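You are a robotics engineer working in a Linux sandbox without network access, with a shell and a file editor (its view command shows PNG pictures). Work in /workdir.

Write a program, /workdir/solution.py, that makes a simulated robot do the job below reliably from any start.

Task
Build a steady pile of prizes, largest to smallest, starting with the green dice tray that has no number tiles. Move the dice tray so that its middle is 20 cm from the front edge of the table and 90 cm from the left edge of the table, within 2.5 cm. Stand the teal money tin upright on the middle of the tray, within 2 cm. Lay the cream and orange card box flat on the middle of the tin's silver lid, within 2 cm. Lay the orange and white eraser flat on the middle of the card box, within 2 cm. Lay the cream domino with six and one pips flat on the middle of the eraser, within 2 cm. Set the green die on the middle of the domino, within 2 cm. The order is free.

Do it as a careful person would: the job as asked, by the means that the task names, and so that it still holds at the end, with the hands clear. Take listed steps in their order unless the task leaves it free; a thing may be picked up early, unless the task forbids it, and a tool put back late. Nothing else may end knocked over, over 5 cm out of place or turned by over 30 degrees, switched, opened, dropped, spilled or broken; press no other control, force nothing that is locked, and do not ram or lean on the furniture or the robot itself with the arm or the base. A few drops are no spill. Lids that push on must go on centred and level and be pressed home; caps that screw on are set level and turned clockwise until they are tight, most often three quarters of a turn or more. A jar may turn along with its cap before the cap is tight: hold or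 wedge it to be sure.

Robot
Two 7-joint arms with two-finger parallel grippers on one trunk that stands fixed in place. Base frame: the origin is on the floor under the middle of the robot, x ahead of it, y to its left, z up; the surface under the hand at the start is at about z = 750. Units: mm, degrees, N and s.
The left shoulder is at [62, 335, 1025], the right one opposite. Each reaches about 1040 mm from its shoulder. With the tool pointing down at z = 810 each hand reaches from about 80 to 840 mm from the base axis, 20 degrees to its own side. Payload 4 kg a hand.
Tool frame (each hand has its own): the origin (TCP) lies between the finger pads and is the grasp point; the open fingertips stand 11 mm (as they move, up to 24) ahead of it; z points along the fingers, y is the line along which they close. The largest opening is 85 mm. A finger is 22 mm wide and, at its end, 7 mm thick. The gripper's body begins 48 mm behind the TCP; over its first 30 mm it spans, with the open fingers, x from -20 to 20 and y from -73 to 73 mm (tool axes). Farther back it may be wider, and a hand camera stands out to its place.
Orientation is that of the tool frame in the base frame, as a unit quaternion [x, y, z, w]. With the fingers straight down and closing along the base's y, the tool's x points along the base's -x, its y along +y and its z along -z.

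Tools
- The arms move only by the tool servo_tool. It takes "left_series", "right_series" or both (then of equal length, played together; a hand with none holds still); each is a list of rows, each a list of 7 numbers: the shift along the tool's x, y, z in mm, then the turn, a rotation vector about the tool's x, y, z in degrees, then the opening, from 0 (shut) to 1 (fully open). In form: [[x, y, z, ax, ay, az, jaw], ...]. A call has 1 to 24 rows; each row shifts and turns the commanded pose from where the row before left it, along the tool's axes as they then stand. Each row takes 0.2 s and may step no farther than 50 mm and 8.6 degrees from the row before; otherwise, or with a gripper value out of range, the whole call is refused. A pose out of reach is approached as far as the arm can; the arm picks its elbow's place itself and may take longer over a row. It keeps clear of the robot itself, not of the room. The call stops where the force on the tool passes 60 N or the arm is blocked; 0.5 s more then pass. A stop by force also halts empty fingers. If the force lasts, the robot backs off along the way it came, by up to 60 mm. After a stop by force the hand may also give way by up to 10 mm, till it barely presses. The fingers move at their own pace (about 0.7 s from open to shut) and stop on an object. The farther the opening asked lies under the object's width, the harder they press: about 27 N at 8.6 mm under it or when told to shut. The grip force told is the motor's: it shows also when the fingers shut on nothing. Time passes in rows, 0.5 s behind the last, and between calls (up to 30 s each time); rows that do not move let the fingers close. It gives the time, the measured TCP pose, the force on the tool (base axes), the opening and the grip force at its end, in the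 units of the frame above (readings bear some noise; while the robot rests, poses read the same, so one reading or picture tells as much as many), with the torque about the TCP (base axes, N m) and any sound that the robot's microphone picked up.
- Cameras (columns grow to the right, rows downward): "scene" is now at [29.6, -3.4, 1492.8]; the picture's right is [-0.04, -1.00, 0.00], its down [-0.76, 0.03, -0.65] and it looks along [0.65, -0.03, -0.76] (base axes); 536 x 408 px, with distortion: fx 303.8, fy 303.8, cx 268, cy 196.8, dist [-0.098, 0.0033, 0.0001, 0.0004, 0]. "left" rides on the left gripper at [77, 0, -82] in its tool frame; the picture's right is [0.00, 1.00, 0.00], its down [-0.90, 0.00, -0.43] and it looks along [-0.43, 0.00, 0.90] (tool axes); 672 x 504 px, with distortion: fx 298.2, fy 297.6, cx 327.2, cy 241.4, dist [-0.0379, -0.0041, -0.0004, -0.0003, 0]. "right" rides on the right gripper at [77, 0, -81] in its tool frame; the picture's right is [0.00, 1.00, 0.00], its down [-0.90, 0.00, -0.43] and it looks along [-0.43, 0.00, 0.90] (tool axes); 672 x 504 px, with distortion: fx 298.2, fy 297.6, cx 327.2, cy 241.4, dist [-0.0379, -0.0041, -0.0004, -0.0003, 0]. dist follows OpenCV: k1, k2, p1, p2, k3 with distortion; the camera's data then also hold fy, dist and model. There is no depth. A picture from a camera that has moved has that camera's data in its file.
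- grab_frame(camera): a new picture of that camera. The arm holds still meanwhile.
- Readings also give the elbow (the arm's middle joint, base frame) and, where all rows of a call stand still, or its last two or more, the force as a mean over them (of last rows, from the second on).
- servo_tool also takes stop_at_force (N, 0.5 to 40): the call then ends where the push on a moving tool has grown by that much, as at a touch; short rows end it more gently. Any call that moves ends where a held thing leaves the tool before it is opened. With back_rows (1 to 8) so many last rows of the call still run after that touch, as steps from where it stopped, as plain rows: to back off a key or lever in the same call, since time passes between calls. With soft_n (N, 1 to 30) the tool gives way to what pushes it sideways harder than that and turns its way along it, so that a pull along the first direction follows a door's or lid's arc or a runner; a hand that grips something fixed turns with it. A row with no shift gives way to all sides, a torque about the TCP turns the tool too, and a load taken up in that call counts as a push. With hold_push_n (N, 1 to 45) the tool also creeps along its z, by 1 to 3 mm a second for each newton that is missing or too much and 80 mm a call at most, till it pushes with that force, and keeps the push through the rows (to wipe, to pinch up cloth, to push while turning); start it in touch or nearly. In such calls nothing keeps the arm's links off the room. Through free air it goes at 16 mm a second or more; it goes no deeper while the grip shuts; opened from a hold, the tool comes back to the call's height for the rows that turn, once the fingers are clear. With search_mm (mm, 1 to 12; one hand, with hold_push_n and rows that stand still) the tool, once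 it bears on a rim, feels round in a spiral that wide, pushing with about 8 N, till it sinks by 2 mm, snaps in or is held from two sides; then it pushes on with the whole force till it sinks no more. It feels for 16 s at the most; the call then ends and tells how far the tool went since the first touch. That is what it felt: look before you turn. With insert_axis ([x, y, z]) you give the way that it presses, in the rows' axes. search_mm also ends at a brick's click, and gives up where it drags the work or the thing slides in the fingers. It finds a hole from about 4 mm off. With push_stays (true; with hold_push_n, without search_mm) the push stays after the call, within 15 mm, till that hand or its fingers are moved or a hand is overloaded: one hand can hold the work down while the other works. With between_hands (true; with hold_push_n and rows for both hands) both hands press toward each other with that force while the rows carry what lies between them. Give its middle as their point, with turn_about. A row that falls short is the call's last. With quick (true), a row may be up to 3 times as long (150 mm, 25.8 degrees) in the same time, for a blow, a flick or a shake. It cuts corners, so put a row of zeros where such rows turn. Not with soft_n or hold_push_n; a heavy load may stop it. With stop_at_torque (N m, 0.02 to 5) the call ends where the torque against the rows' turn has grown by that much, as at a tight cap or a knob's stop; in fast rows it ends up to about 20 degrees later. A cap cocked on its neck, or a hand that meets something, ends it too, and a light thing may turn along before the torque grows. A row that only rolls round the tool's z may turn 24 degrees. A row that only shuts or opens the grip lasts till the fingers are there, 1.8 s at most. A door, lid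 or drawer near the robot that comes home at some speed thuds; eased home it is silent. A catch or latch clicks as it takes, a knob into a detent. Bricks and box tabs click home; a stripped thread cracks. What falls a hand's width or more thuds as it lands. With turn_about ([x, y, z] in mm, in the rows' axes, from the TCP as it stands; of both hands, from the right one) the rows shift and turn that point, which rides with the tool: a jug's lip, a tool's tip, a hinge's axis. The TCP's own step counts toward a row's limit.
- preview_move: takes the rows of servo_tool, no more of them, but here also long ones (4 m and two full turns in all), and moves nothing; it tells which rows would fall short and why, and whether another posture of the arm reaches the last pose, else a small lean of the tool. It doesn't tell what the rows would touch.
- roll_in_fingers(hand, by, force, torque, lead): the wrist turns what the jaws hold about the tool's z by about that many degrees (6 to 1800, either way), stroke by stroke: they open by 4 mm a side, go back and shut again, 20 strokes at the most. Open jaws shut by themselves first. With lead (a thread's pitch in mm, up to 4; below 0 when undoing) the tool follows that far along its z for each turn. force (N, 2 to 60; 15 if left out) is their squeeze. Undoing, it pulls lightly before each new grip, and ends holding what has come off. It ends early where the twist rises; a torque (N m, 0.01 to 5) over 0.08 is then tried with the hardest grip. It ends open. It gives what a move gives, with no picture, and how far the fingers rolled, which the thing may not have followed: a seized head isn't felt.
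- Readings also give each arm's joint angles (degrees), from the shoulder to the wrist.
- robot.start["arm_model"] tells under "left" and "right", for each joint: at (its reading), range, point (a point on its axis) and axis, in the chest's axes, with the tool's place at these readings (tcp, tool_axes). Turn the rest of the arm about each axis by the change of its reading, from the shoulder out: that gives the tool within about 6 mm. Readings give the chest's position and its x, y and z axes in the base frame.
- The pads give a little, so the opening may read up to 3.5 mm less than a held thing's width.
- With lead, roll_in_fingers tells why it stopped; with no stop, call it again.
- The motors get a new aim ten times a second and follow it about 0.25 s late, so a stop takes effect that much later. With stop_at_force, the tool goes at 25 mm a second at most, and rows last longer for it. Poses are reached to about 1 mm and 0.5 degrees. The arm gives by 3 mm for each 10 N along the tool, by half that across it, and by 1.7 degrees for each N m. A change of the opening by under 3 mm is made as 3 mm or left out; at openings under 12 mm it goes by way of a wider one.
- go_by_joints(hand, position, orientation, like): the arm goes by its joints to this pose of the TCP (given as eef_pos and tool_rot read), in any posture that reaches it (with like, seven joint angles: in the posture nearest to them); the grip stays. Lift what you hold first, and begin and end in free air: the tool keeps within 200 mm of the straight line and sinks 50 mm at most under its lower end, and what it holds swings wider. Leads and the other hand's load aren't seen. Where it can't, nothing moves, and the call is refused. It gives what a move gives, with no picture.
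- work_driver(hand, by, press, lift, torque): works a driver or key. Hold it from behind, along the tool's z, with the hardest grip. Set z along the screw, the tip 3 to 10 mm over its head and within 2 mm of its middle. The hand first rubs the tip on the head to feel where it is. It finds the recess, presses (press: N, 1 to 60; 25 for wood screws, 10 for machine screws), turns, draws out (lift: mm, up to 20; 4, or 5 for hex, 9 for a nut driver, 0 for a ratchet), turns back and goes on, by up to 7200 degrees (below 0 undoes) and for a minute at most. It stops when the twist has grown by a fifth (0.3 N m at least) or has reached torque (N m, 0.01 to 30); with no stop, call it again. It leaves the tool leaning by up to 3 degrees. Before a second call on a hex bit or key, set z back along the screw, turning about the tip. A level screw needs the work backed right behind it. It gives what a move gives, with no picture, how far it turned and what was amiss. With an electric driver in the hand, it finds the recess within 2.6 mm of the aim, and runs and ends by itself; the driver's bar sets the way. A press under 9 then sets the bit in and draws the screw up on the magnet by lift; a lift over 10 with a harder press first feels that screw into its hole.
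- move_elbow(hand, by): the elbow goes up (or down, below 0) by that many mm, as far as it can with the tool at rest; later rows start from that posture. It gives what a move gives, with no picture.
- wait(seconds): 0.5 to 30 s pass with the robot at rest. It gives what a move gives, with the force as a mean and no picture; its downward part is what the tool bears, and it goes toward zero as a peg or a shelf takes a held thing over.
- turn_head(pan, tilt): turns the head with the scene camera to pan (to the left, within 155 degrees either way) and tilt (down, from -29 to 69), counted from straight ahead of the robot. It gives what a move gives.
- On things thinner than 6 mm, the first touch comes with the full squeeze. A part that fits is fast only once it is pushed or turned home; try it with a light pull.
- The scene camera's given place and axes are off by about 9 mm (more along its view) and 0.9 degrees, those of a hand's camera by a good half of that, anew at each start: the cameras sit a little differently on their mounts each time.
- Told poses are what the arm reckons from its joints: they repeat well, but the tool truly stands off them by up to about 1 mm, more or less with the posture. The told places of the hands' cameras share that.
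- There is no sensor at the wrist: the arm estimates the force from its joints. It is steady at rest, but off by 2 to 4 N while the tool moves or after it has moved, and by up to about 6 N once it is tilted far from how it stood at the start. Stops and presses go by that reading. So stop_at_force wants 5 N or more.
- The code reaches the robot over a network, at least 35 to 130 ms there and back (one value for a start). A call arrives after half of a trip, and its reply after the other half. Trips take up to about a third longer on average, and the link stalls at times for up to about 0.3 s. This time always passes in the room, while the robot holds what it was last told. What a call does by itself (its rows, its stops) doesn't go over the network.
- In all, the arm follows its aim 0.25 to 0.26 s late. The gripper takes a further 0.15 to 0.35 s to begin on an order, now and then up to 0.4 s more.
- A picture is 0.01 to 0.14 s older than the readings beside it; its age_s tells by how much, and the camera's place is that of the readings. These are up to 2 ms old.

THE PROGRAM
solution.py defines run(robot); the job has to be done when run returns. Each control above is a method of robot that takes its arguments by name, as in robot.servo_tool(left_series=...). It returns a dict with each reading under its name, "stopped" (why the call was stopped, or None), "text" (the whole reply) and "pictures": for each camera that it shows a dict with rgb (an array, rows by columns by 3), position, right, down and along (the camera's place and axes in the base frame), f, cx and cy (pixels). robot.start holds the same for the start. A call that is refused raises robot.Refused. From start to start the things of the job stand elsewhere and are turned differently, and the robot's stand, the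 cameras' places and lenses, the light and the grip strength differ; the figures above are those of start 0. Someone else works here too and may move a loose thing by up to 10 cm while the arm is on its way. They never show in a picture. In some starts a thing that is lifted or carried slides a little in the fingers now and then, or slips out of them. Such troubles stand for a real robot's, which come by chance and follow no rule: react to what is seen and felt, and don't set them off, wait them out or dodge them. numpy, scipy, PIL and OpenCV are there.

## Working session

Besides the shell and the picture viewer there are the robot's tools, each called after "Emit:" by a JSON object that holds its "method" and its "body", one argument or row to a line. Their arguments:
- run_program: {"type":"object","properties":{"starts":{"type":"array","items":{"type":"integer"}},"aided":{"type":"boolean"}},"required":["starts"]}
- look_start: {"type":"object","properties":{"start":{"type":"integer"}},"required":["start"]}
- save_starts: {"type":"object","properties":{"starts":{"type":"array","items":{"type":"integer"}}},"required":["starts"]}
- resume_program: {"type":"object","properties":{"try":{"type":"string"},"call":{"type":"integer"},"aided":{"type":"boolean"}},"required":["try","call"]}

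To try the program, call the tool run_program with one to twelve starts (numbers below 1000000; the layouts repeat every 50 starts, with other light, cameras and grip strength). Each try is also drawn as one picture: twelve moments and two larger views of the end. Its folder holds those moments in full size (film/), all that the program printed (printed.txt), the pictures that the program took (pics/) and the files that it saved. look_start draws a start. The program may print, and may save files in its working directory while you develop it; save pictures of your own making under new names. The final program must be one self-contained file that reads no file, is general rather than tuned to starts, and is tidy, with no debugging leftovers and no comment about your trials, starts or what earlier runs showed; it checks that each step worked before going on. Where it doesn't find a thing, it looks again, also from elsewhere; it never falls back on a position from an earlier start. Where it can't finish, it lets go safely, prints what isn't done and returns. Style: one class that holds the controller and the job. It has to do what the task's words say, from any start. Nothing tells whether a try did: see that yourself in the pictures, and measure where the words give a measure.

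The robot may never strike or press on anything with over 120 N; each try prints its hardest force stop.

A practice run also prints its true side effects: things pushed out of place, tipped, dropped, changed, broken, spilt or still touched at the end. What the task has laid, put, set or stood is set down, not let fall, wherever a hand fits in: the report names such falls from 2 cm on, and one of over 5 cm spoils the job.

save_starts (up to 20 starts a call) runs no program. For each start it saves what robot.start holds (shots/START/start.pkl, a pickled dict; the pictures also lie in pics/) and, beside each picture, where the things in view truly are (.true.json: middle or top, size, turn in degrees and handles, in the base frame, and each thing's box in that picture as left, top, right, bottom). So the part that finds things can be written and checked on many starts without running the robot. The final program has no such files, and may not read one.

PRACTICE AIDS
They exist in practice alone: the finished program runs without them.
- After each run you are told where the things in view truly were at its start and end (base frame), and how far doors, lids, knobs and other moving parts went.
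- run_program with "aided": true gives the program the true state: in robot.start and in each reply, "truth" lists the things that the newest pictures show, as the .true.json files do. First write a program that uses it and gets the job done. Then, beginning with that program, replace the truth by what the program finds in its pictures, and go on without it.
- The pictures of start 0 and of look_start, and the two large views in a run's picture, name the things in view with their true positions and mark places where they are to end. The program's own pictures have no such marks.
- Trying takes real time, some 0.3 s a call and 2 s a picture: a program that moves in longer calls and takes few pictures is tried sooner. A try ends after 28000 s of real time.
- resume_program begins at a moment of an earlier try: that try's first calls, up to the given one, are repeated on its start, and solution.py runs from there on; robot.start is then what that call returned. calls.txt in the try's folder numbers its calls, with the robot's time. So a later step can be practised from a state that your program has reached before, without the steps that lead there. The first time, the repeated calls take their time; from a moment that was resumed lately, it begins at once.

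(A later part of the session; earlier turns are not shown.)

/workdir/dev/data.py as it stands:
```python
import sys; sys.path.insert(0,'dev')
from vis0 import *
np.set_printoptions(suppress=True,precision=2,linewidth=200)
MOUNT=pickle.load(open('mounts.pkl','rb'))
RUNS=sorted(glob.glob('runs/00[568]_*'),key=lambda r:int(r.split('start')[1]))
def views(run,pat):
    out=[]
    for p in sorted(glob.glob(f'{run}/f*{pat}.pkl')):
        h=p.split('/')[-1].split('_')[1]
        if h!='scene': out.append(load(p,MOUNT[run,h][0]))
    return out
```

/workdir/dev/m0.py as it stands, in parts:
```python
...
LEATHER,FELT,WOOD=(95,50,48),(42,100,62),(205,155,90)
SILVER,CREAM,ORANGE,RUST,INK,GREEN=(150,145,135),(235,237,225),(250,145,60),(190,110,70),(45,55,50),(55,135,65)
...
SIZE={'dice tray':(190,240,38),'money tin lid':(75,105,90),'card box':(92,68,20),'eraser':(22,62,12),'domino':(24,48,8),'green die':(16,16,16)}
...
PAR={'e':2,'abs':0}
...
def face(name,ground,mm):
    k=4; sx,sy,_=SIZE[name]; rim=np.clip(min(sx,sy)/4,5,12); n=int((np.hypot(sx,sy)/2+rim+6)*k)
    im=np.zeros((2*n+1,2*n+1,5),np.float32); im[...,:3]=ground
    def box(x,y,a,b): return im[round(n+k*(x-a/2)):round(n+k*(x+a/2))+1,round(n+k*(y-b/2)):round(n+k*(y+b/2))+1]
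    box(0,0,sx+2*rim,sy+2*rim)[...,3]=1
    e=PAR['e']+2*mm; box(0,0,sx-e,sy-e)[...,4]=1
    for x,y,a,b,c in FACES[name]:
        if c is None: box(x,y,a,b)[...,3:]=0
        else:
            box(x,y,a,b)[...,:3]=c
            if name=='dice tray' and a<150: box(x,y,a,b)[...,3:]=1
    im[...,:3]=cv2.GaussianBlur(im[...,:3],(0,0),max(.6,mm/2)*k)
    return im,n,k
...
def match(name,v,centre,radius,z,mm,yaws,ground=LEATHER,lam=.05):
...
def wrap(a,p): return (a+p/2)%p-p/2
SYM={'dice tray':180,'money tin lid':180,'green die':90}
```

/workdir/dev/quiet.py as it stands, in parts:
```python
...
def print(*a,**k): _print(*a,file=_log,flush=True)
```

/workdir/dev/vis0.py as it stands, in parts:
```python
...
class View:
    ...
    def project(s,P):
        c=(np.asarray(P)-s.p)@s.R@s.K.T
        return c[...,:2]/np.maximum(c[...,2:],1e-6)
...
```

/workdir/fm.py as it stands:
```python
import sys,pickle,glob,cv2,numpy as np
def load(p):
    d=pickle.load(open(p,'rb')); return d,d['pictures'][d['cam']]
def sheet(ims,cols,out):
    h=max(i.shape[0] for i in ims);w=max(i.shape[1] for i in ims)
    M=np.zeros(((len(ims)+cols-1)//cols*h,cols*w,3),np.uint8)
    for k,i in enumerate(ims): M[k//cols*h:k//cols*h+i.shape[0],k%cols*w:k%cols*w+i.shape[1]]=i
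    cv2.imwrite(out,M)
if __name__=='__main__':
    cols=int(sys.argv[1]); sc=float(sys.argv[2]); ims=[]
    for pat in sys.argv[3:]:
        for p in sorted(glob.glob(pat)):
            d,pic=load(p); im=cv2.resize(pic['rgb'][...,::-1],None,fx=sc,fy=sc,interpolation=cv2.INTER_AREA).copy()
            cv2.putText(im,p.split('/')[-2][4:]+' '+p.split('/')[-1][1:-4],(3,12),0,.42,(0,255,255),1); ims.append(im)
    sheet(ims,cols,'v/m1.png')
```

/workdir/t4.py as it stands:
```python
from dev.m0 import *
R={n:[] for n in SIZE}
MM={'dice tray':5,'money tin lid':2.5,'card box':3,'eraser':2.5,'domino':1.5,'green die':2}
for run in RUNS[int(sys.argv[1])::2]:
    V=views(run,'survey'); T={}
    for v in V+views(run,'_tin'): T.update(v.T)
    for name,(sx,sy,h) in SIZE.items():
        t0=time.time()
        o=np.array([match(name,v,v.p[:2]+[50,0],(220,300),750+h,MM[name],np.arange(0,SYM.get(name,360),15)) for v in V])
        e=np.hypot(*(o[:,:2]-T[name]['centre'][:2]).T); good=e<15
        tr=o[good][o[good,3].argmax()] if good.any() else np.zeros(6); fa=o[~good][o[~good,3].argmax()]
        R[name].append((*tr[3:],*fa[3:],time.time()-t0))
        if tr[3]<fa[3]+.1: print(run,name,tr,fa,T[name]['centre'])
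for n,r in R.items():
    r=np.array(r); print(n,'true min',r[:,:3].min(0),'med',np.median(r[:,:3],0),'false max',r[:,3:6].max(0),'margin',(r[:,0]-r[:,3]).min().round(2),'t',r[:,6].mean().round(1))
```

```bash
cd /workdir; python3 - <<'E'
s=open('dev/m0.py').read()
s=s.replace("e=PAR['e']+2*mm; box(0,0,sx-e,sy-e)[...,4]=1","e=PAR['e']+2*mm; box(0,0,*((20,50) if 'lid' in name else (sx-e,sy-e)))[...,4]=1")
open('dev/m0.py','w').write(s)
s=open('t4.py').read()
s=s.replace("for v in V+views(run,'_tin'): T","for v in views(run,'_tin')+V: T").replace("(220,300)","(260,380)").replace("for name,(sx,sy,h) in SIZE.items():","for name,(sx,sy,h) in list(SIZE.items())[:2]:").replace("[int(sys.argv[1])::2]","")
open('t4.py','w').write(s)
E
cat > t6.py <<'E'
from dev.m0 import *
MM={'dice tray':4,'money tin lid':2,'card box':2,'eraser':1.5,'domino':1.2,'green die':1.2}
def fine(name,v,c,z,ground,rad=40):
    o=match(name,v,c,rad,z,MM[name],np.arange(0,SYM.get(name,360),10),ground)
    return match(name,v,o[:2],2*MM[name],z,MM[name]/2,o[2]+np.arange(-8,8.1,1),ground)
if __name__=='__main__':
  for name,tag,top,ground in [('dice tray','_tray',788,LEATHER),('money tin lid','_tin',840,LEATHER),('money tin lid','_tinpre',840,LEATHER)]+[(n,n+t,750+SIZE[n][2],LEATHER) for n in list(SIZE)[2:] for t in ('_far','_pre','_near','_at')]+[
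  ('dice tray','_traydone',788,LEATHER),('money tin lid','_tindone',846,FELT),('card box','box_done',866,FELT),('eraser','eraser_done',878,CREAM),('domino','domino_done',886,CREAM),('green die','die_done',902,CREAM)]:
    R=[]
    for run in RUNS:
        for v in views(run,tag)[-1:]:
            t=v.T.get(name)
            if not t or abs(t['foot_top_z'][1]-top)>3: continue
            o=fine(name,v,np.array(t['centre'][:2])+[7.3,-9.1],top,ground)
            R.append([*(o[:2]-t['centre'][:2]),wrap(o[2]-t['yaw']-90,SYM.get(name,360)),*o[3:]])
    R=np.array(R)
    if len(R): print(f'{tag:15s}',len(R),'med',np.median(R,0),'max',abs(R[:,:3]).max(0),'min',R[:,3:].min(0))
E
export OMP_NUM_THREADS=1; python3 t4.py 0 > o0.txt 2>&1 & python3 t6.py 1 > o1.txt 2>&1; wait; cat o0.txt; echo; cat o1.txt
```

```text
runs/005_start0 dice tray [593.36 150.56  15.     0.51   0.61   0.41] [950.06 638.35   0.     0.6    0.46   0.73] [601.0, 150.0, 769.0]
runs/006_start1 dice tray [0. 0. 0. 0. 0. 0.] [508.72 385.52  15.     0.5    0.61   0.39] [496.0, 367.0, 769.0]
runs/006_start2 dice tray [0. 0. 0. 0. 0. 0.] [900.24 637.99   0.     0.62   0.56   0.69] [474.0, 417.0, 769.0]
runs/006_start3 dice tray [0. 0. 0. 0. 0. 0.] [900.47 637.24   0.     0.53   0.48   0.59] [520.0, 284.0, 769.0]
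runs/006_start4 dice tray [0. 0. 0. 0. 0. 0.] [529.46 366.46 165.     0.52   0.6    0.44] [536.0, 350.0, 769.0]
runs/006_start5 dice tray [0. 0. 0. 0. 0. 0.] [853.99 736.33   0.     0.57   0.55   0.6 ] [442.0, 478.0, 769.0]
runs/006_start6 dice tray [532.14 215.92 165.     0.51   0.64   0.38] [900.44 638.16   0.     0.57   0.46   0.67] [538.0, 219.0, 769.0]
runs/006_start7 dice tray [0. 0. 0. 0. 0. 0.] [848.85 688.2    0.     0.52   0.47   0.57] [470.0, 318.0, 769.0]
runs/006_start8 dice tray [544.5  432.29  15.     0.58   0.69   0.47] [901.24 736.87   0.     0.59   0.5    0.68] [550.0, 421.0, 769.0]
runs/008_start9 dice tray [495.35  90.77 165.     0.52   0.63   0.42] [900.19 689.13   0.     0.6    0.49   0.71] [500.0, 83.0, 769.0]
runs/008_start10 dice tray [424.69 558.97 165.     0.47   0.59   0.36] [849.07 735.31   0.     0.54   0.45   0.63] [421.0, 547.0, 769.0]
runs/008_start11 dice tray [0. 0. 0. 0. 0. 0.] [574.5  320.29   0.     0.52   0.58   0.45] [594.0, 301.0, 769.0]
runs/008_start12 dice tray [540.64 165.34  15.     0.51   0.65   0.37] [853.79 637.51   0.     0.61   0.58   0.64] [545.0, 172.0, 769.0]
runs/008_start12 money tin lid [0. 0. 0. 0. 0. 0.] [ 316.42 -501.11   90.      0.36    0.14    0.57] [400.0, -420.0, 835.0]
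runs/008_start13 dice tray [0. 0. 0. 0. 0. 0.] [851.71 689.5    0.     0.59   0.58   0.6 ] [468.0, 505.0, 769.0]
runs/008_start13 money tin lid [0. 0. 0. 0. 0. 0.] [ 736.73 -241.96   15.      0.36    0.42    0.3 ] [395.0, -334.0, 835.0]
runs/008_start14 dice tray [0. 0. 0. 0. 0. 0.] [481.75 201.86   0.     0.54   0.58   0.5 ] [468.0, 222.0, 769.0]
runs/008_start15 dice tray [0. 0. 0. 0. 0. 0.] [901.03 736.67   0.     0.52   0.43   0.61] [581.0, 341.0, 769.0]
runs/008_start16 dice tray [0. 0. 0. 0. 0. 0.] [854.21 738.85   0.     0.56   0.5    0.63] [541.0, 231.0, 769.0]
runs/008_start16 money tin lid [0. 0. 0. 0. 0. 0.] [ 845.27 -181.46  135.      0.37    0.44    0.3 ] [418.0, -332.0, 835.0]
runs/008_start17 dice tray [0. 0. 0. 0. 0. 0.] [897.89 734.78   0.     0.57   0.46   0.69] [474.0, 218.0, 769.0]
runs/008_start18 dice tray [0. 0. 0. 0. 0. 0.] [895.57 686.23   0.     0.53   0.44   0.61] [628.0, 431.0, 769.0]
runs/008_start19 dice tray [0. 0. 0. 0. 0. 0.] [952.19 689.02   0.     0.6    0.49   0.7 ] [685.0, 235.0, 769.0]
runs/008_start20 dice tray [519.46 229.05  15.     0.51   0.63   0.38] [854.19 739.13   0.     0.51   0.45   0.58] [519.0, 235.0, 769.0]
dice tray true min [0. 0. 0.] med [0. 0. 0.] false max [0.62 0.61 0.73] margin -0.62 t 0.4
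money tin lid true min [0. 0. 0.] med [0.69 0.53 0.85] false max [0.39 0.51 0.63] margin -0.37 t 1.2
Traceback (most recent call last):
  File "/workdir/t4.py", line 15, in <module>
    r=np.array(r); print(n,'true min',r[:,:3].min(0),'med',np.median(r[:,:3],0),'false max',r[:,3:6].max(0),'margin',(r[:,0]-r[:,3]).min().round(2),'t',r[:,6].mean().round(1))
                                      ~^^^^^^
IndexError: too many indices for array: array is 1-dimensional, but 2 were indexed

_tray           21 med [ 1.3   0.9  -1.    0.69  0.63  0.75] max [3.3 1.1 1. ] min [0.6  0.58 0.61]
_tin            21 med [ 0.3  -0.1   0.    0.79  0.73  0.84] max [2.3 3.1 1. ] min [0.64 0.55 0.73]
_tinpre         21 med [ 0.3  -0.1   0.    0.76  0.65  0.87] max [2.3 3.1 1. ] min [0.62 0.42 0.8 ]
card box_far    21 med [ 0.3  -0.1   0.    0.84  0.86  0.82] max [2.7 3.1 0. ] min [0.8  0.83 0.78]
card box_pre    21 med [ 0.3  -0.1   0.    0.8   0.82  0.77] max [2.7 3.1 1. ] min [0.68 0.73 0.63]
card box_near   12 med [ 0.3  -0.6   1.    0.74  0.73  0.77] max [1.7 3.1 1. ] min [0.61 0.43 0.63]
card box_at     21 med [ 0.3  -1.1  -1.    0.47  0.34  0.71] max [24.3  3.1  2. ] min [0.39 0.08 0.4 ]
eraser_far      19 med [ 0.55 -0.1   0.    0.93  0.9   0.95] max [2.05 2.15 0.  ] min [0.73 0.72 0.75]
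eraser_pre      19 med [ 0.55 -0.1   0.    0.9   0.87  0.94] max [2.05 2.35 1.  ] min [0.71 0.63 0.76]
eraser_near     10 med [ 0.55 -0.85  0.    0.88  0.83  0.93] max [2.05 3.1  0.  ] min [0.61 0.56 0.66]
eraser_at       19 med [ 1.3  -0.1   0.    0.8   0.7   0.89] max [ 46.3   18.65 143.  ] min [0.35 0.16 0.55]
domino_far      19 med [-0.5  -0.7   0.    0.89  0.91  0.88] max [1.7 1.9 1. ] min [0.7  0.83 0.57]
domino_pre      19 med [-0.5  -1.3   0.    0.89  0.89  0.9 ] max [2.3 2.5 1. ] min [0.8  0.83 0.77]
domino_near     10 med [ 0.1  -1.3   0.    0.88  0.85  0.9 ] max [1.7 1.9 1. ] min [0.82 0.82 0.8 ]
domino_at       19 med [-0.5  -1.3   0.    0.81  0.8   0.82] max [2.3 2.5 1. ] min [0.73 0.72 0.72]
green die_far   19 med [ 0.7  -0.1   0.    0.78  0.78  0.78] max [2.5 1.9 3. ] min [0.74 0.74 0.74]
green die_pre   19 med [ 0.7 -0.1 -1.   0.8  0.8  0.8] max [3.1 1.9 2. ] min [0.63 0.63 0.63]
green die_near  10 med [ 1.   -0.1  -0.5   0.76  0.76  0.76] max [4.9 1.9 5. ] min [0.6 0.6 0.6]
green die_at    19 med [ 1.9  -0.1   0.    0.74  0.74  0.74] max [ 8.5  3.5 12. ] min [0.49 0.49 0.49]
_traydone       21 med [ 1.3  -1.1  -1.    0.68  0.63  0.73] max [21.3 27.1 88. ] min [0.35 0.35 0.36]
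_tindone        21 med [ 0.3  -1.1   0.    0.81  0.77  0.86] max [ 1.7 16.1  8. ] min [0.22 0.05 0.39]
box_done        19 med [ 0.3  -0.1   0.    0.69  0.57  0.79] max [2.7 3.1 1. ] min [0.63 0.48 0.73]
eraser_done     18 med [ 0.55  0.27 -0.5   0.87  0.79  0.95] max [2.8  2.15 3.  ] min [0.75 0.61 0.84]
domino_done     18 med [-0.5  -0.7   0.    0.65  0.39  0.91] max [2.3 2.5 1. ] min [0.52 0.14 0.83]
die_done        18 med [ 1.3  -0.7   0.    0.67  0.67  0.67] max [3.1 7.3 7. ] min [0.58 0.58 0.58]
```

```bash
cd /workdir; cat > t7.py <<'E'
from dev.m0 import *
from fm import sheet
def tip(w): return 11+57.15*(np.sqrt(1-((w/2-5.5)/57.15)**2)-0.762)
def parts(w):
    t=tip(w); h=w/2; out=[]
    for s in(-1,1):
        sec=[(t,11,h,h+7),(t-22,11,h,h+9),(t-40,14,h,h+22),(t-58,20,h-8,h+31),(-90,20,0,66)]
        for a,b in zip(sec,sec[1:]): out.append([(x*q[1],s*y,q[0]) for q in(a,b) for x in(-1,1) for y in q[2:]])
    out.append([(x,y,z) for x in(-30,30) for y in(-40,40) for z in(-50,-90)])
    return np.array(out)
ims=[]
for run,pat in [(RUNS[10],'right_survey'),(RUNS[10],'left_survey'),(RUNS[10],'eraser_at'),(RUNS[10],'domino_down'),(RUNS[12],'die_at'),(RUNS[12],'die_down'),(RUNS[13],'box_down'),(RUNS[13],'traypre'),(RUNS[14],'tinheld')]:
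    v=views(run,pat)[0]; h=v.d['cam']; p=np.array(v.d[h+'_eef_pos']); R=Rot.from_quat(v.d[h+'_tool_rot']).as_matrix()
    im=(255*(v.rgb[...,::-1]/255.)**.6).astype(np.uint8).copy()
    for P in parts(v.d[h+'_finger_gap']):
        uv=np.clip(v.project(p+P@R.T),-3000,3000).astype(np.int32); cv2.polylines(im,[cv2.convexHull(uv)],True,(0,255,0),1)
    ims.append(im)
sheet(ims,3,'v/m1.png')
import json
for n in range(30):
    T={}
    for f in glob.glob(f'shots/{n}/pics/*.true.json'):
        for t in json.load(open(f))['things']:
            if 'centre' in t or t['name']=='table front': T[t['name']]=t
    if 'table front' not in T: continue
    G=np.array(T['table front']['top'][:2])+[50,0]
    print(n,[int(max(abs(np.array(T[k]['centre'][:2])-G)-[95,120]-np.array(SIZE[k][:2])/2)) if k in T else None for k in list(SIZE)[1:]],end='; ')
E
python3 t7.py
```

```text
0 [49, 212, 145, 226, 249]; 1 [119, 276, 232, 246, 172]; 2 [26, 318, 297, 255, 143]; 3 [129, 48, 181, 274, 227]; 4 [33, 256, 268, 181, 35]; 5 [110, 169, 171, 302, 74]; 6 [129, 17, 33, 171, 225]; 7 [25, 134, 89, 224, 204]; 8 [56, 47, 146, 147, 248]; 9 [79, 135, 280, 249, 201]; 10 [280, 116, 45, 173, 177]; 11 [10, 267, 243, 126, 216]; 12 [197, 94, 41, 178, 231]; 13 [161, 162, 45, 129, 227]; 14 [63, 313, 85, 230, 251]; 15 [51, 48, 119, 115, 155]; 16 [209, 217, 324, 99, 94]; 17 [65, 201, 171, 102, None]; 18 [192, 230, 156, 298, 169]; 19 [261, 122, 117, 259, 163]; 20 [79, 215, 102, 133, 115]; 21 [180, 202, 309, 200, 244]; 22 [277, 153, 83, 44, 229]; 23 [128, 24, 120, 250, 112]; 24 [142, 221, 322, 133, 254]; 25 [53, 213, 180, 236, 117]; 26 [119, 121, 43, 190, None]; 27 [230, 270, 40, 237, 209]; 28 [57, 175, 132, 57, 261]; 29 [254, 337, 150, 293, 169]; 
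```

View /workdir/v/m1.png

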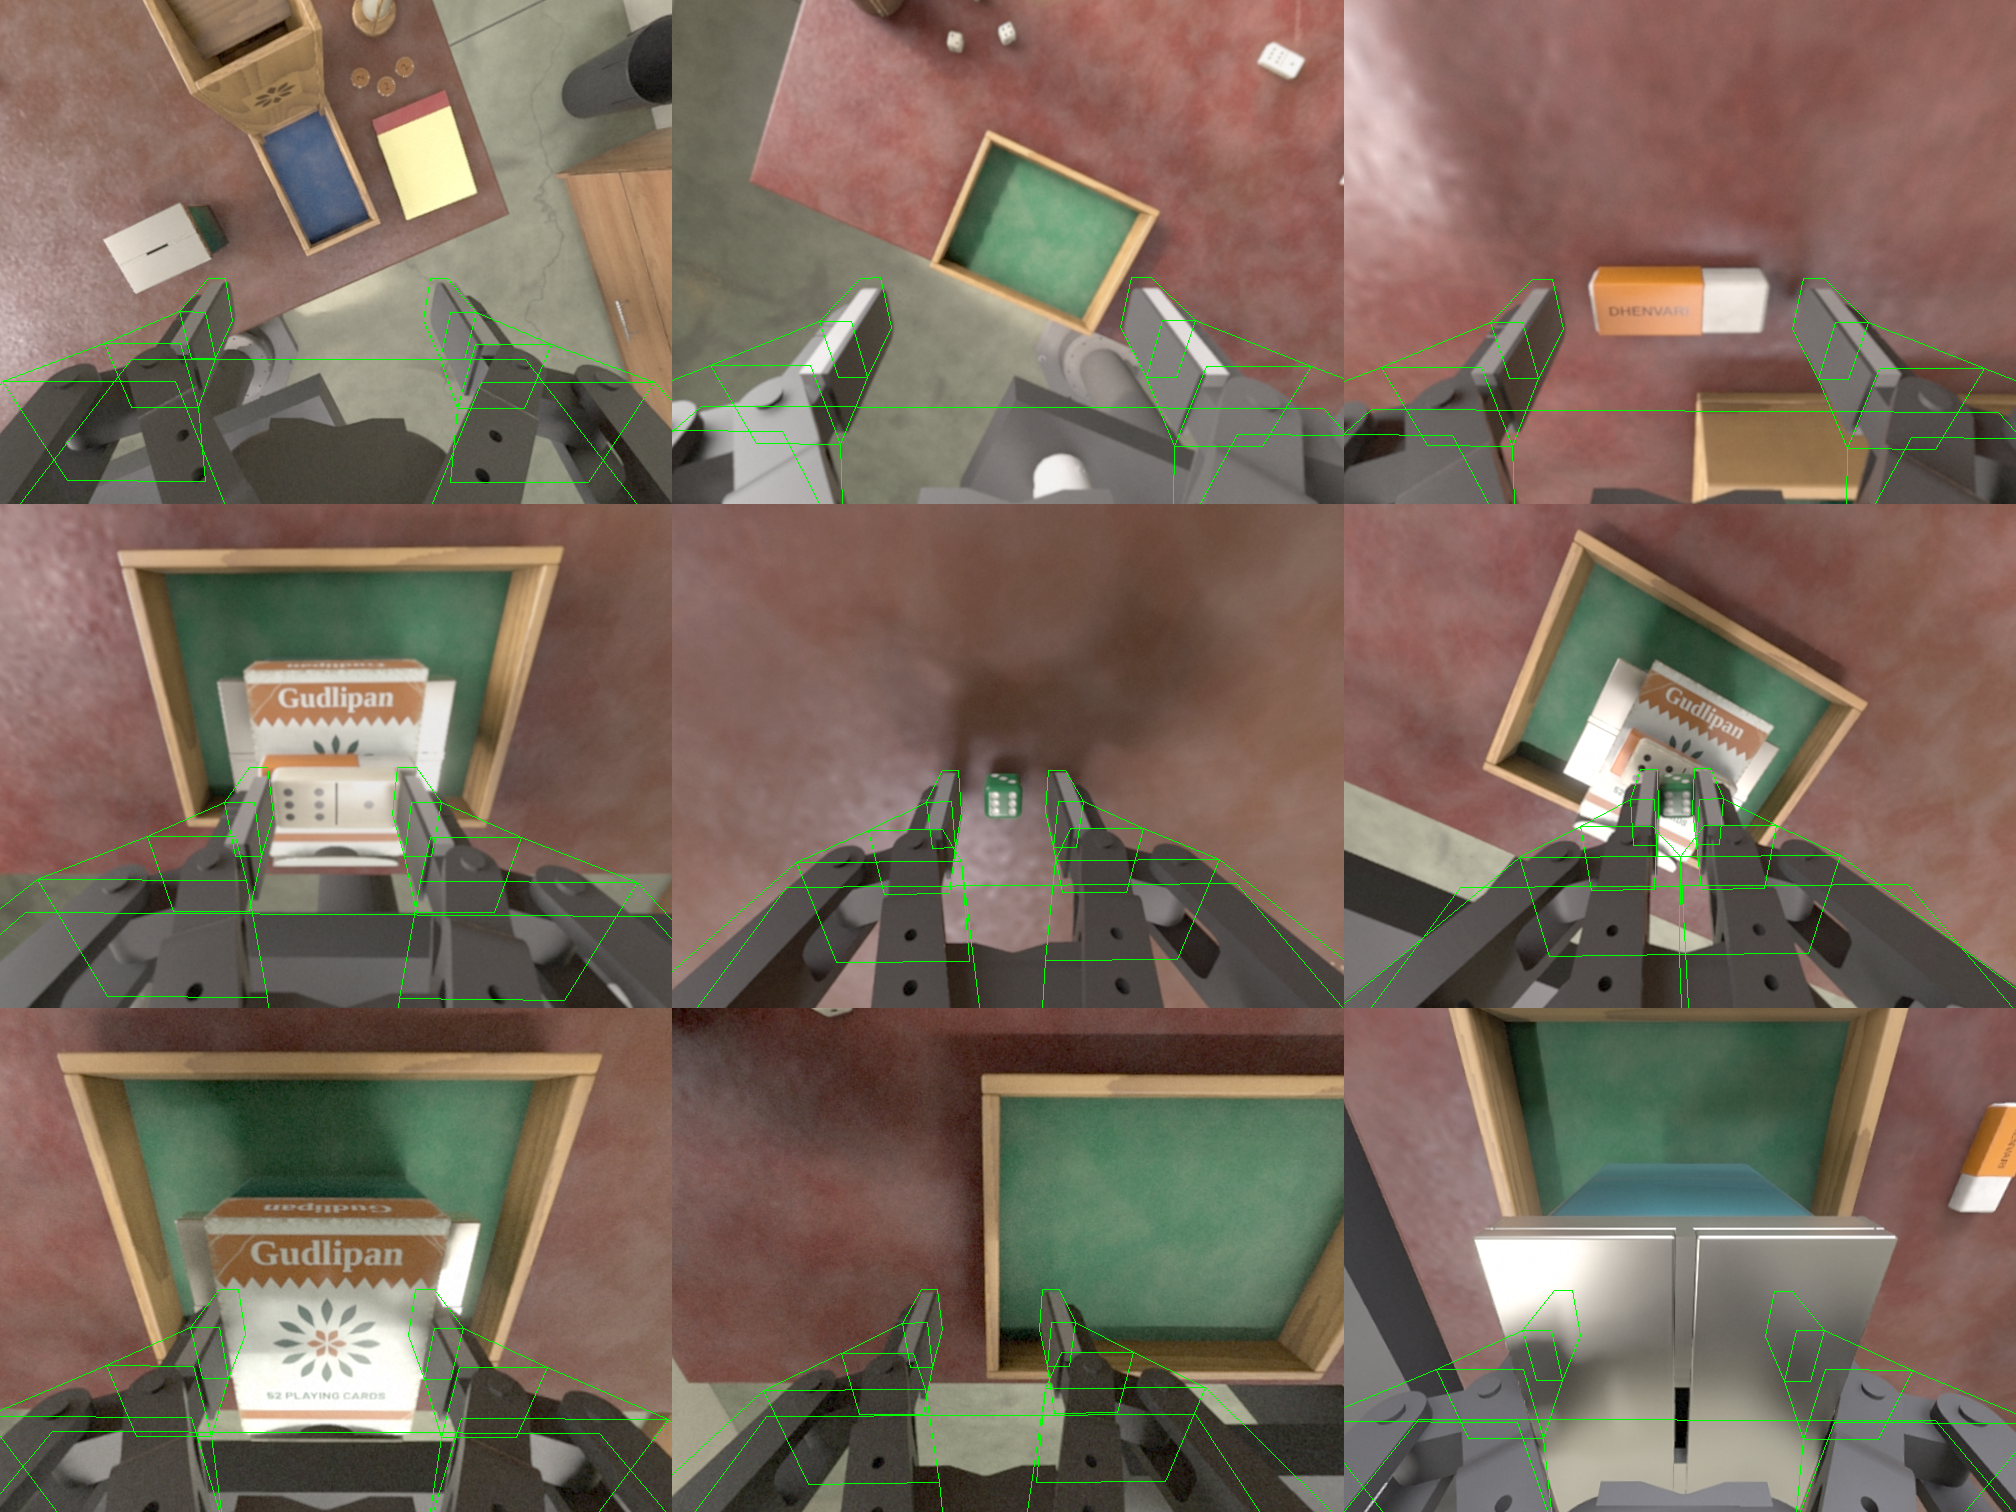

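```bash
cd /workdir; cat > t8.py <<'E'
from dev.m0 import *
for run in RUNS:
    out=[]
    for name,tags in [('money tin',['tingrip','tinlift','tinheld']),('dice tray',['traylift','trayheld'])]+[(n,[n+t for t in('_grip','_lift','_held','_down')]) for n in list(SIZE)[2:]]:
        o=[]
        for tag in tags:
            for v in views(run,tag)[-1:]:
                if name not in v.T: continue
                h=v.d['cam']; p=np.array(v.d[h+'_eef_pos']); t=v.T[name]
                o.append([*(t['centre']-p),t['tilt']])
        if len(o)>1:
            d=np.array(o)[1:]-o[0]
            if abs(d).max()>2.5: out.append(f'{name} {d.round().astype(int).tolist()}')
    print(run[5:],out)
E
python3 t8.py
```

```text
005_start0 []
006_start1 []
006_start2 []
006_start3 ['eraser [[2, -2, -138, 0], [288, -160, -146, 0], [288, -159, -107, 0]]']
006_start4 []
006_start5 []
006_start6 []
006_start7 []
006_start8 []
008_start9 ['dice tray [[-40, 52, -29, 0]]', 'card box [[0, 1, 0, 1], [56, -43, -126, 0]]']
008_start10 []
008_start11 []
008_start12 []
008_start13 ['dice tray [[1, -1, 3, -1]]', 'domino [[0, 1, 1, 0], [-1, 0, -2, 4], [0, 0, -1, 1]]']
008_start14 []
008_start15 []
008_start16 ['dice tray [[12, 75, -28, -1]]', 'eraser [[0, 1, 0, 0], [0, 0, -3, 1], [0, -1, -4, 1]]']
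008_start17 ['card box [[-1, 1, -125, 0]]']
008_start18 []
008_start19 []
008_start20 []
```

Create /workdir/dev/main.py:
```python
"""Piles up the prizes: dice tray, money tin, card box, eraser, domino and green die.

The hand cameras survey the table, which gives their own mounting errors, the table's edges
and a height map of all that stands on it. Each prize is then found by matching a drawing of
its top face, taken with a grasp that keeps clear of its neighbours, set down by touch and
checked from above. Units are mm, degrees and N; places are in the base frame.
"""
import itertools
from types import SimpleNamespace

import cv2
import numpy as np
from scipy import fft
from scipy.optimize import least_squares
from scipy.spatial.transform import Rotation, Slerp

# The job and the table.
TABLE_Z = 750.0
FROM_FRONT, FROM_LEFT = 200.0, 900.0
EDGE_ROUNDING = 4.0     # seen from above, the padded edge ends this far inside the true one
ATTEMPTS = 8            # for each prize

# The robot.
SIDE = {"left": 1, "right": -1}
SHOULDER = np.array([62.0, 335.0, 1025.0])
WRIST_TO_TCP = 309.0
EASY_REACH = 695.0      # from shoulder to wrist
CAMERA = np.array([77.0, 0.0, -82.0])
FULL_GAP = 85.0
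TRAVEL_Z = 1000.0       # an empty hand crosses the table above this height
HOVER = 60.0            # over a grasp
CARRY_CLEARANCE = 18.0
# Poses of the left hand as x, y, z, yaw and tilt; the right hand's are their mirror images.
PARK = (400, 480, 1100, 0, 10)
SURVEY = ((450, 700, 1090, 30, 15), (330, 400, 1090, 10, 10), (700, 470, 1060, 25, 35),
          (720, 130, 1060, -25, 35), (540, 270, 1090, 0, 20), (380, 120, 1080, -35, 10))
SURVEY_SHIFTS = ((0, 0, 0), (-70, 60, 20), (30, -70, 0))

# The height map.
MAP_MIDDLE, MAP_HALF, MAP_CELL = np.array([700.0, 0.0]), (240, 440), 2.5
MAP_LEVELS = (0, 5, 10, 15, 21, 28, 36, 46, 60, 80, 100, 130, 170, 220, 280)

LEATHER, FELT, WOOD, SILVER = (95, 50, 48), (42, 100, 62), (205, 155, 90), (150, 145, 135)
CREAM, ORANGE, RUST, INK = (235, 237, 225), (250, 145, 60), (190, 110, 70), (45, 55, 50)

# The prizes from the bottom up, each in its own axes.
#   size      along x, y and z
#   deck      height and colour of the surface that bears the next prize
#   face      the top face as patches (x, y, size x, size y, colour); None is left out of matching
#   inner     size of the part of the face that is also matched without the outline
#   symmetry  the turn after which the face looks the same
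#   grain     mm a pixel for searching
#   sure      least match score that counts as found
#   grips     (x, y, yaw of the tool, width, height of the fingertips over the prize's foot)
#   squeeze   how far under its width the fingers are sent
#   within    how far off its place it may lie before it is set again
PRIZES = (
    dict(name="dice tray", size=(190, 240, 38), deck=(6, FELT),
         face=[(0, 0, 190, 240, WOOD), (0, 0, 174, 224, None), (0, 0, 140, 190, FELT)],
         inner=(190, 240), symmetry=180, grain=4.0, sure=0.66,
         grips=[(0, 115, 0, 8, 9), (0, -115, 0, 8, 9), (90, 0, 90, 8, 9), (-90, 0, 90, 8, 9)],
         squeeze=8, within=12),
    dict(name="money tin", size=(75, 105, 90), deck=(90, SILVER),
         face=[(0, 0, 75, 105, SILVER), (0, 0, 3.5, 30, INK)],
         inner=(20, 50), symmetry=180, grain=2.5, sure=0.48,
         grips=[(0, 0, 90, 75, 42)],
         squeeze=17, within=9),
    dict(name="card box", size=(92, 68, 20), deck=(20, CREAM),
         face=[(-52, 0, 12, 60, CREAM), (0, 0, 92, 68, CREAM), (33, 0, 17, 68, RUST),
               (-33.5, 0, 5, 68, RUST), (-23, 0, 3, 44, (160, 170, 165)), (-41, 0, 3, 14, INK),
               (3, 0, 10, 10, (210, 160, 130))]
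         + [(3 + 13 * np.cos(a), 13 * np.sin(a), 4.5, 4.5, INK) for a in np.radians(range(0, 360, 30))],
         inner=(86, 62), symmetry=360, grain=2.5, sure=0.58,
         grips=[(0, 0, 0, 68, 2), (12, 0, 0, 68, 2), (-12, 0, 0, 68, 2)],
         squeeze=4.5, within=8),
    dict(name="eraser", size=(22, 62, 12), deck=(12, CREAM),
         face=[(0, 0, 22, 62, CREAM), (0, 10, 22, 37, ORANGE), (0, 11, 4, 28, (200, 105, 50))],
         inner=(18, 58), symmetry=360, grain=2.0, sure=0.66,
         grips=[(0, 0, 0, 62, 2), (0, 0, 90, 22, 2), (0, 10, 90, 22, 2), (0, -10, 90, 22, 2)],
         squeeze=10, within=7),
    dict(name="domino", size=(24, 48, 8), deck=(8, CREAM),
         face=[(0, 0, 24, 48, CREAM), (0, 0, 20, 1, (130, 130, 120)), (0, -12, 3.2, 3.2, INK)]
         + [(x, y, 3.2, 3.2, INK) for x in (-5.7, 0, 5.7) for y in (6.3, 17.7)],
         inner=(20, 44), symmetry=360, grain=1.5, sure=0.48,
         grips=[(0, 0, 0, 48, 2), (0, 0, 90, 24, 2), (0, 8, 90, 24, 2), (0, -8, 90, 24, 2)],
         squeeze=10, within=5),
    dict(name="green die", size=(16, 16, 16), deck=(16, CREAM),
         face=[(0, 0, 16, 16, (55, 135, 65)), (0, 0, 11, 11, (100, 165, 105))],
         inner=None, symmetry=90, grain=1.5, sure=0.5,
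         grips=[(0, 0, 0, 16, 2), (0, 0, 90, 16, 2)],
         squeeze=10, within=5),
)


class PileBuilder:
    """The controller and the job. A pose is (position, axes); a place is [x, y, foot z, yaw]."""

    def __init__(self, robot):
        self.robot = robot
        self.state = dict(robot.start)
        self.gap = {hand: min(FULL_GAP, self.state[f"{hand}_finger_gap"]) for hand in SIDE}
        self.parked = set()
        self.mounts = {}
        self.survey_views = []
        self.heights = np.full([2 * n + 1 for n in MAP_HALF], TABLE_Z + MAP_LEVELS[-1], np.float32)
        self.goal = None
        self.prizes = [SimpleNamespace(**spec, place=None, attempts=0, bad_grasps=[]) for spec in PRIZES]
        self.pile = []

    # ---------------------------------------------------------------- geometry

    @staticmethod
    def wrap(angle, period=360.0):
        return (angle + period / 2) % period - period / 2

    @staticmethod
    def turn(yaw):
        return Rotation.from_euler("z", yaw, degrees=True).as_matrix()

    @staticmethod
    def tool_axes(yaw, tilt):
        """Fingers down with the camera on the far side, tipped forward by tilt, then turned by yaw."""
        return Rotation.from_euler("ZY", [yaw, -tilt], degrees=True).as_matrix() @ np.diag([1.0, -1.0, -1.0])

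    @staticmethod
    def fingertip(gap):
        """How far the fingertips stand ahead of the TCP; they swing on links as they close."""
        link = 57.15
        return 11 + np.sqrt(link ** 2 - (gap / 2 - 5.5) ** 2) - np.sqrt(link ** 2 - (FULL_GAP / 2 - 5.5) ** 2)

    @staticmethod
    def wrist_from_shoulder(hand, pose):
        return pose[0] - WRIST_TO_TCP * pose[1][:, 2] - SHOULDER * [1, SIDE[hand], 1]

    def overreach(self, hand, pose):
        distance = np.linalg.norm(self.wrist_from_shoulder(hand, pose))
        return max(0.0, distance - EASY_REACH, 330 - distance)

    @staticmethod
    def raised(pose, by):
        return pose[0] + [0, 0, by], pose[1]

    def finger_sections(self, gap):
        """Cuts through one finger and its links: tool z, half the size in x, inner y, outer y."""
        tip, pad = self.fingertip(gap), gap / 2
        return np.array([(tip, 11, pad, pad + 7), (tip - 33, 11, pad, pad + 8), (tip - 42, 14, pad, pad + 22),
                         (tip - 58, 20, max(pad - 8, 0), pad + 31), (-78, 20, 0, 66)])

    def hand_points(self, gap):
        """Points all over the fingers, the wrist and the camera, in tool axes."""
        cuts = np.vstack([self.finger_sections(gap), [(-100, 38, 0, 45), (-160, 42, 0, 42), (-310, 50, 0, 50)]])
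        cuts = np.vstack([np.linspace(a, b, 6, endpoint=False) for a, b in zip(cuts, cuts[1:])])
        points = [(x * half, side * y, z) for z, half, inner, outer in cuts for x in (-1, -0.5, 0, 0.5, 1)
                  for y in np.linspace(inner, outer, 3) for side in (-1, 1)]
        return np.vstack([points, CAMERA + list(itertools.product((-20, 0, 22), (-25, 0, 25), (-25, 15)))])

    def foot_points(self, prize, place):
        xs, ys = (np.linspace(-size / 2, size / 2, size // 10 + 2) for size in prize.size[:2])
        return place[:3] + np.array(list(itertools.product(xs, ys, [0]))) @ self.turn(place[3]).T

    # ---------------------------------------------------------------- motion

    def pose(self, hand):
        return (np.array(self.state[f"{hand}_eef_pos"], float),
                Rotation.from_quat(self.state[f"{hand}_tool_rot"]).as_matrix())

    def command(self, control, **arguments):
        """Runs one control and keeps its readings. Returns why it was stopped, or None."""
        try:
            reply = control(**arguments)
        except self.robot.Refused as refusal:
            return f"refused: {refusal}"
        self.state.update(reply)
        return reply["stopped"]

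    def series(self, hand, poses):
        """The servo rows that lead from the present pose through the given ones."""
        chain = [self.pose(hand), *poses]
        rows = [[*(axes.T @ (goal - start)), *Rotation.from_matrix(axes.T @ goal_axes).as_rotvec(degrees=True),
                 self.gap[hand] / FULL_GAP] for (start, axes), (goal, goal_axes) in zip(chain, chain[1:])]
        return {f"{hand}_series": np.array(rows).tolist()}

    def glide(self, hand, *poses, step=35.0):
        """Moves through the poses, easing in and out. Tells whether the hand got to the last one."""
        chain = [self.pose(hand), *poses]
        points = np.array([position for position, _ in chain])
        turns = Rotation.from_matrix([axes for _, axes in chain])
        effort = np.maximum(np.linalg.norm(np.diff(points, axis=0), axis=1) / step,
                            np.degrees((turns[:-1].inv() * turns[1:]).magnitude()) / 7)
        marks = np.r_[0, np.cumsum(effort + 1e-6)]
        calls = int(np.ceil(1.5 * marks[-1] / 24))
        rows = int(np.ceil(1.5 * marks[-1] / calls))
        share = np.arange(1, rows + 1) / rows
        for call in range(calls):
            at = (call + share ** 2 * (3 - 2 * share)) / calls * marks[-1]
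            leg = zip(np.column_stack([np.interp(at, marks, column) for column in points.T]),
                      Slerp(marks, turns)(at).as_matrix())
            if self.command(self.robot.servo_tool, **self.series(hand, leg)):
                return False
        return np.linalg.norm(self.pose(hand)[0] - points[-1]) < 5

    def feel(self, hand, pose, step, force):
        """Creeps to the pose until the hand touches something. Returns why it was stopped, or None."""
        start = self.pose(hand)[0]
        rows = int(np.clip(np.ceil(np.linalg.norm(pose[0] - start) / step), 1, 24))
        leg = [(position, pose[1]) for position in np.linspace(start, pose[0], rows + 1)[1:]]
        return self.command(self.robot.servo_tool, **self.series(hand, leg), stop_at_force=force)

    def set_gap(self, hand, gap):
        self.gap[hand] = float(np.clip(gap, 0, FULL_GAP))
        self.command(self.robot.servo_tool, **{f"{hand}_series": [[0, 0, 0, 0, 0, 0, self.gap[hand] / FULL_GAP]]})

    def can_follow(self, hand, poses):
        try:
            return f"{hand} hand would fall short" not in self.robot.preview_move(**self.series(hand, poses))
        except self.robot.Refused:
            return False

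    @staticmethod
    def backed_off(pose):
        """The pose drawn back along the fingers to the height for travel."""
        position, axes = pose
        back = -axes[:, 2] + [0, 0, 0.2]
        return position + back * max(0.0, TRAVEL_Z - position[2]) / back[2], axes

    def travel(self, hand, pose):
        """Takes the empty hand up, across in a posture that leaves every joint room, and down to the pose."""
        self.parked.discard(hand)
        if self.pose(hand)[0][2] < TRAVEL_Z - 10:
            self.glide(hand, self.backed_off(self.pose(hand)), step=45)
        position, axes = above = self.backed_off(pose)
        wrist = self.wrist_from_shoulder(hand, above)
        bearing = np.degrees(np.arctan2(wrist[1], wrist[0]))
        yaw = np.degrees(np.arctan2(axes[0, 1], -axes[1, 1]))
        tilt = np.degrees(np.arcsin(axes[2, 0]))
        mirror = -SIDE[hand]
        posture = np.array([mirror * bearing - 22, 35, -28, 80, 12, 70 - tilt, mirror * self.wrap(yaw - bearing) - 8])
        stop = self.command(self.robot.go_by_joints, hand=hand, position=position.tolist(),
                            orientation=Rotation.from_matrix(axes).as_quat().tolist(), like=posture.tolist())
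        if stop and not self.glide(hand, above):
            return False
        return pose[0][2] >= TRAVEL_Z or self.glide(hand, pose, step=45)

    def station(self, hand, x, y, z, yaw, tilt):
        return np.array([x, y * SIDE[hand], z], float), self.tool_axes(yaw * SIDE[hand], tilt)

    def park(self, hand):
        if hand not in self.parked and self.travel(hand, self.station(hand, *PARK)):
            self.parked.add(hand)

    def make_room_for(self, hand):
        self.park("left" if hand == "right" else "right")

    # ---------------------------------------------------------------- pictures

    def photo(self, hand):
        self.command(self.robot.wait, seconds=0.5)
        picture = self.robot.grab_frame(camera=hand)["pictures"][hand]
        lens = np.array([[picture["f"], 0, picture["cx"]],
                         [0, picture.get("fy", picture["f"]), picture["cy"]], [0, 0, 1]])
        told_axes = np.column_stack([picture["right"], picture["down"], picture["along"]])
        view = SimpleNamespace(
            rgb=cv2.undistort(picture["rgb"], lens, np.array(picture.get("dist", [0] * 5), float)), lens=lens,
            told=(np.array(picture["position"], float), Rotation.from_matrix(told_axes).as_matrix()),
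            tool=self.pose(hand), gap=min(FULL_GAP, self.state[f"{hand}_finger_gap"]))
        self.aim(view, self.mounts.get(hand, np.zeros(6)))
        self.mask_fingers(view, 3 if hand in self.mounts else 30)
        return view

    @staticmethod
    def aim(view, mount):
        """Places the view's camera: as told, then shifted and turned by the error of its mount."""
        view.origin = view.told[0] + view.told[1] @ mount[:3]
        view.axes = view.told[1] @ Rotation.from_rotvec(mount[3:], degrees=True).as_matrix()

    @staticmethod
    def project(view, points):
        seen = (points - view.origin) @ view.axes @ view.lens.T
        return seen[..., :2] / np.maximum(seen[..., 2:], 3.0)

    @staticmethod
    def unproject(view, pixels, z):
        rays = np.column_stack([pixels, np.ones(len(pixels))]) @ np.linalg.inv(view.lens).T @ view.axes.T
        return view.origin + rays * (z - view.origin[2]) / rays[:, 2:]

    def mask_fingers(self, view, margin):
        """Marks the pixels that the hand itself leaves clear."""
        cuts = self.finger_sections(view.gap)
        parts = [[(x * half, side * y, z) for z, half, *span in pair for x in (-1, 1) for y in span]
                 for pair in zip(cuts, cuts[1:]) for side in (-1, 1)]
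        parts.append(list(itertools.product((-20, 20), (-40, 40), (-52, -78))))
        clear = np.zeros(view.rgb.shape[:2], np.uint8)
        clear[2:-2, 2:-2] = 255
        for part in parts:
            outline = cv2.convexHull(self.project(view, view.tool[0] + np.array(part) @ view.tool[1].T).astype(np.int32))
            cv2.fillConvexPoly(clear, outline, 0)
            cv2.polylines(clear, [outline], True, 0, 2 * margin)
        view.clear = clear

    @staticmethod
    def plan_view(view, image, middle, half, cell, z, yaw=0.0):
        """The image as seen from straight above on the plane at z: rows run along x, columns along y."""
        cos, sin = np.cos(np.radians(yaw)), np.sin(np.radians(yaw))
        row, column = cell * np.array([cos, sin, 0]), cell * np.array([-sin, cos, 0])
        corner = np.array([middle[0], middle[1], z]) - half[0] * row - half[1] * column
        warp = view.lens @ view.axes.T @ np.column_stack([column, row, corner - view.origin])
        return cv2.warpPerspective(image, warp, (2 * half[1] + 1, 2 * half[0] + 1),
                                   flags=cv2.INTER_LINEAR | cv2.WARP_INVERSE_MAP)

    @staticmethod
    def shades(rgb):
        """Brightness, redness and blueness on a log scale, where a change of light only shifts them."""
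        level = np.log(rgb.astype(np.float32) + 20)
        return np.dstack([level.mean(axis=2) - 4.7, level[..., 0] - level[..., 1], level[..., 2] - level[..., 1]])

    def calibrate(self, views):
        """Finds the camera's mount error that makes the table top look the same from all views."""
        half, cell, patch = (275, 550), 2.0, 16
        mount = np.zeros(6)
        for reach in (12, 5):
            maps = []
            for view in views:
                self.aim(view, mount)
                shades = self.shades(self.plan_view(view, cv2.GaussianBlur(view.rgb, (0, 0), 0.7),
                                                    MAP_MIDDLE, half, cell, TABLE_Z))
                shades = shades[..., :2] * np.float32([1, 2])
                texture = cv2.GaussianBlur(shades, (0, 0), 1) - cv2.GaussianBlur(shades, (0, 0), 5)
                clear = self.plan_view(view, view.clear, MAP_MIDDLE, half, cell, TABLE_Z)
                whole = cv2.erode(clear, np.ones((2 * patch + 9, 2 * patch + 9), np.uint8), borderValue=0) > 250
                maps.append((view, np.clip(texture, -0.1, 0.1), whole))
            pairs = []
            for (one, texture, whole), (other, other_texture, other_whole) in itertools.combinations(maps, 2):
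                cells = np.argwhere((whole & other_whole)[2 * patch:-2 * patch:patch, 2 * patch:-2 * patch:patch])
                links = [self.track(texture, other_texture, spot, patch, reach) for spot in (cells + 2) * patch]
                links = np.array([link for link in links if link is not None]).reshape(-1, 2, 2)
                points = np.dstack([MAP_MIDDLE + (links - half) * cell, np.full((len(links), 2), TABLE_Z)])
                pairs.append((one, self.project(one, points[:, 0]), other, self.project(other, points[:, 1])))
            for scale in (4, 1):
                mount = least_squares(self.misfit, mount, loss="cauchy", f_scale=scale, args=(views, pairs)).x
        agreeing = np.abs(self.misfit(mount, views, pairs)) < 1.5
        return mount if agreeing.sum() > 200 else None

    @staticmethod
    def track(image, other, spot, patch, reach):
        """A spot of one image and the spot of the other that looks like it, or None."""
        def around(source, radius):
            return source[spot[0] - radius:spot[0] + radius + 1, spot[1] - radius:spot[1] + radius + 1]

        scores = cv2.matchTemplate(around(other, patch + reach), around(image, patch), cv2.TM_CCOEFF_NORMED)
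        i, j = np.unravel_index(scores.argmax(), scores.shape)
        if scores[i, j] < 0.5 or min(i, j) == 0 or max(i, j) == 2 * reach:
            return None
        fine = [0.5 * (a - c) / (a + c - 2 * b - 1e-6) for a, b, c in (scores[i - 1:i + 2, j], scores[i, j - 1:j + 2])]
        return spot, spot + [i - reach, j - reach] + fine

    def misfit(self, mount, views, pairs):
        for view in views:
            self.aim(view, mount)
        gaps = [(self.unproject(one, pixels, TABLE_Z) - self.unproject(other, other_pixels, TABLE_Z))[:, :2].ravel()
                for one, pixels, other, other_pixels in pairs]
        return np.concatenate([*gaps, mount / [5, 5, 5, 0.5, 0.5, 0.5]])

    # ---------------------------------------------------------------- the table

    def survey(self, shift):
        """Photographs the whole table with both hands and brings the height map up to date."""
        self.survey_views = []
        for hand in ("right", "left"):
            self.make_room_for(hand)
            self.set_gap(hand, FULL_GAP)
            views = [self.photo(hand) for station in SURVEY
                     if self.travel(hand, self.station(hand, *np.add(station, [*shift, 0, 0])))]
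            if hand not in self.mounts:
                mount = self.calibrate(views)
                if mount is None:
                    continue
                self.mounts[hand] = mount
            for view in views:
                self.aim(view, self.mounts[hand])
                self.mask_fingers(view, 4)
                self.carve(view)
            self.survey_views += views

    def find_edge(self, middle, half, yaws):
        """The straight edge where the leather begins, going along yaw: a point on it and that yaw, or None."""
        cell, band, best = 2.0, 5, (0.5, None)
        redness = [np.where(view.clear > 0, self.shades(view.rgb)[..., 1], -9) + 9 for view in self.survey_views]
        for yaw in yaws:
            red = np.max([self.plan_view(view, image, middle, half, cell, TABLE_Z, yaw)
                          for view, image in zip(self.survey_views, redness)], axis=0) - 9
            seen = (red > -2).sum(axis=1)
            profile = np.clip((red - 0.1) / 0.15, 0, 1).sum(axis=1) / np.maximum(seen, 1)
            rise = np.convolve(profile, np.repeat([1 / band, -1 / band], band), "valid")
            rise *= seen[:len(rise)] > half[1] / 2
            if rise.max() > best[0]:
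                inward = (rise.argmax() + band - 0.5 - half[0]) * cell - EDGE_ROUNDING
                best = rise.max(), (middle + self.turn(yaw)[:2, 0] * inward, yaw)
        return best[1]

    def find_goal(self):
        """The tray's place, measured from the table's front and left edges, or None."""
        front = self.find_edge(np.array([350.0, 0.0]), (150, 350), np.arange(-15, 15.1, 1))
        front = front and self.find_edge(front[0], (30, 400), front[1] + np.arange(-1, 1.1, 0.25))
        if front is None:
            return None
        point, yaw = front
        inward, leftward = self.turn(yaw)[:2, :2].T
        left = self.find_edge(point + FROM_FRONT * inward + FROM_LEFT * leftward, (150, 90), [yaw - 90])
        if left is None:
            return None
        self.heights[(self.map_points() - point) @ inward < 20] = TABLE_Z
        return np.array([*(left[0] - FROM_LEFT * leftward), TABLE_Z, yaw])

    # ---------------------------------------------------------------- the height map

    @staticmethod
    def map_points():
        return MAP_MIDDLE + MAP_CELL * np.moveaxis(np.mgrid[-MAP_HALF[0]:MAP_HALF[0] + 1,
                                                            -MAP_HALF[1]:MAP_HALF[1] + 1], 0, 2)

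    def carve(self, view):
        """Lowers the height map wherever the view sees through to bare leather."""
        light, red, blue = np.moveaxis(self.shades(cv2.GaussianBlur(view.rgb, (0, 0), 1)), 2, 0)
        reddish = (red > 0.15) & (view.clear > 0)
        if reddish.mean() < 0.02:
            return
        coarse = np.clip(light[::4, ::4] * 80 + 150, 0, 255).astype(np.uint8)
        around = (cv2.resize(cv2.medianBlur(coarse, 51), light.shape[::-1]) - 150.0) / 80
        bare = (reddish & (red > 0.5 * np.median(red[reddish])) & (light < around + 0.35)
                & (np.abs(blue - np.median(blue[reddish])) < 0.18))
        bare = cv2.morphologyEx(bare.astype(np.uint8) * 255, cv2.MORPH_OPEN, np.ones((7, 7), np.uint8))
        for z in TABLE_Z + np.array(MAP_LEVELS):
            if z < view.origin[2] - 80:
                free = self.plan_view(view, bare, MAP_MIDDLE, MAP_HALF, MAP_CELL, z) > 200
                self.heights[free & (self.heights > z)] = z

    def paint(self, heights, prize, place, z, grow):
        """Sets the map to z over the prize's footprint, widened by grow."""
        corners = (np.array(prize.size[:2]) / 2 + grow) * [(1, 1), (1, -1), (-1, -1), (-1, 1)]
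        cells = (place[:2] + corners @ self.turn(place[3])[:2, :2].T - MAP_MIDDLE) / MAP_CELL + MAP_HALF
        cv2.fillConvexPoly(heights, np.round(cells[:, ::-1]).astype(np.int32), float(z))

    def obstacles(self, moving):
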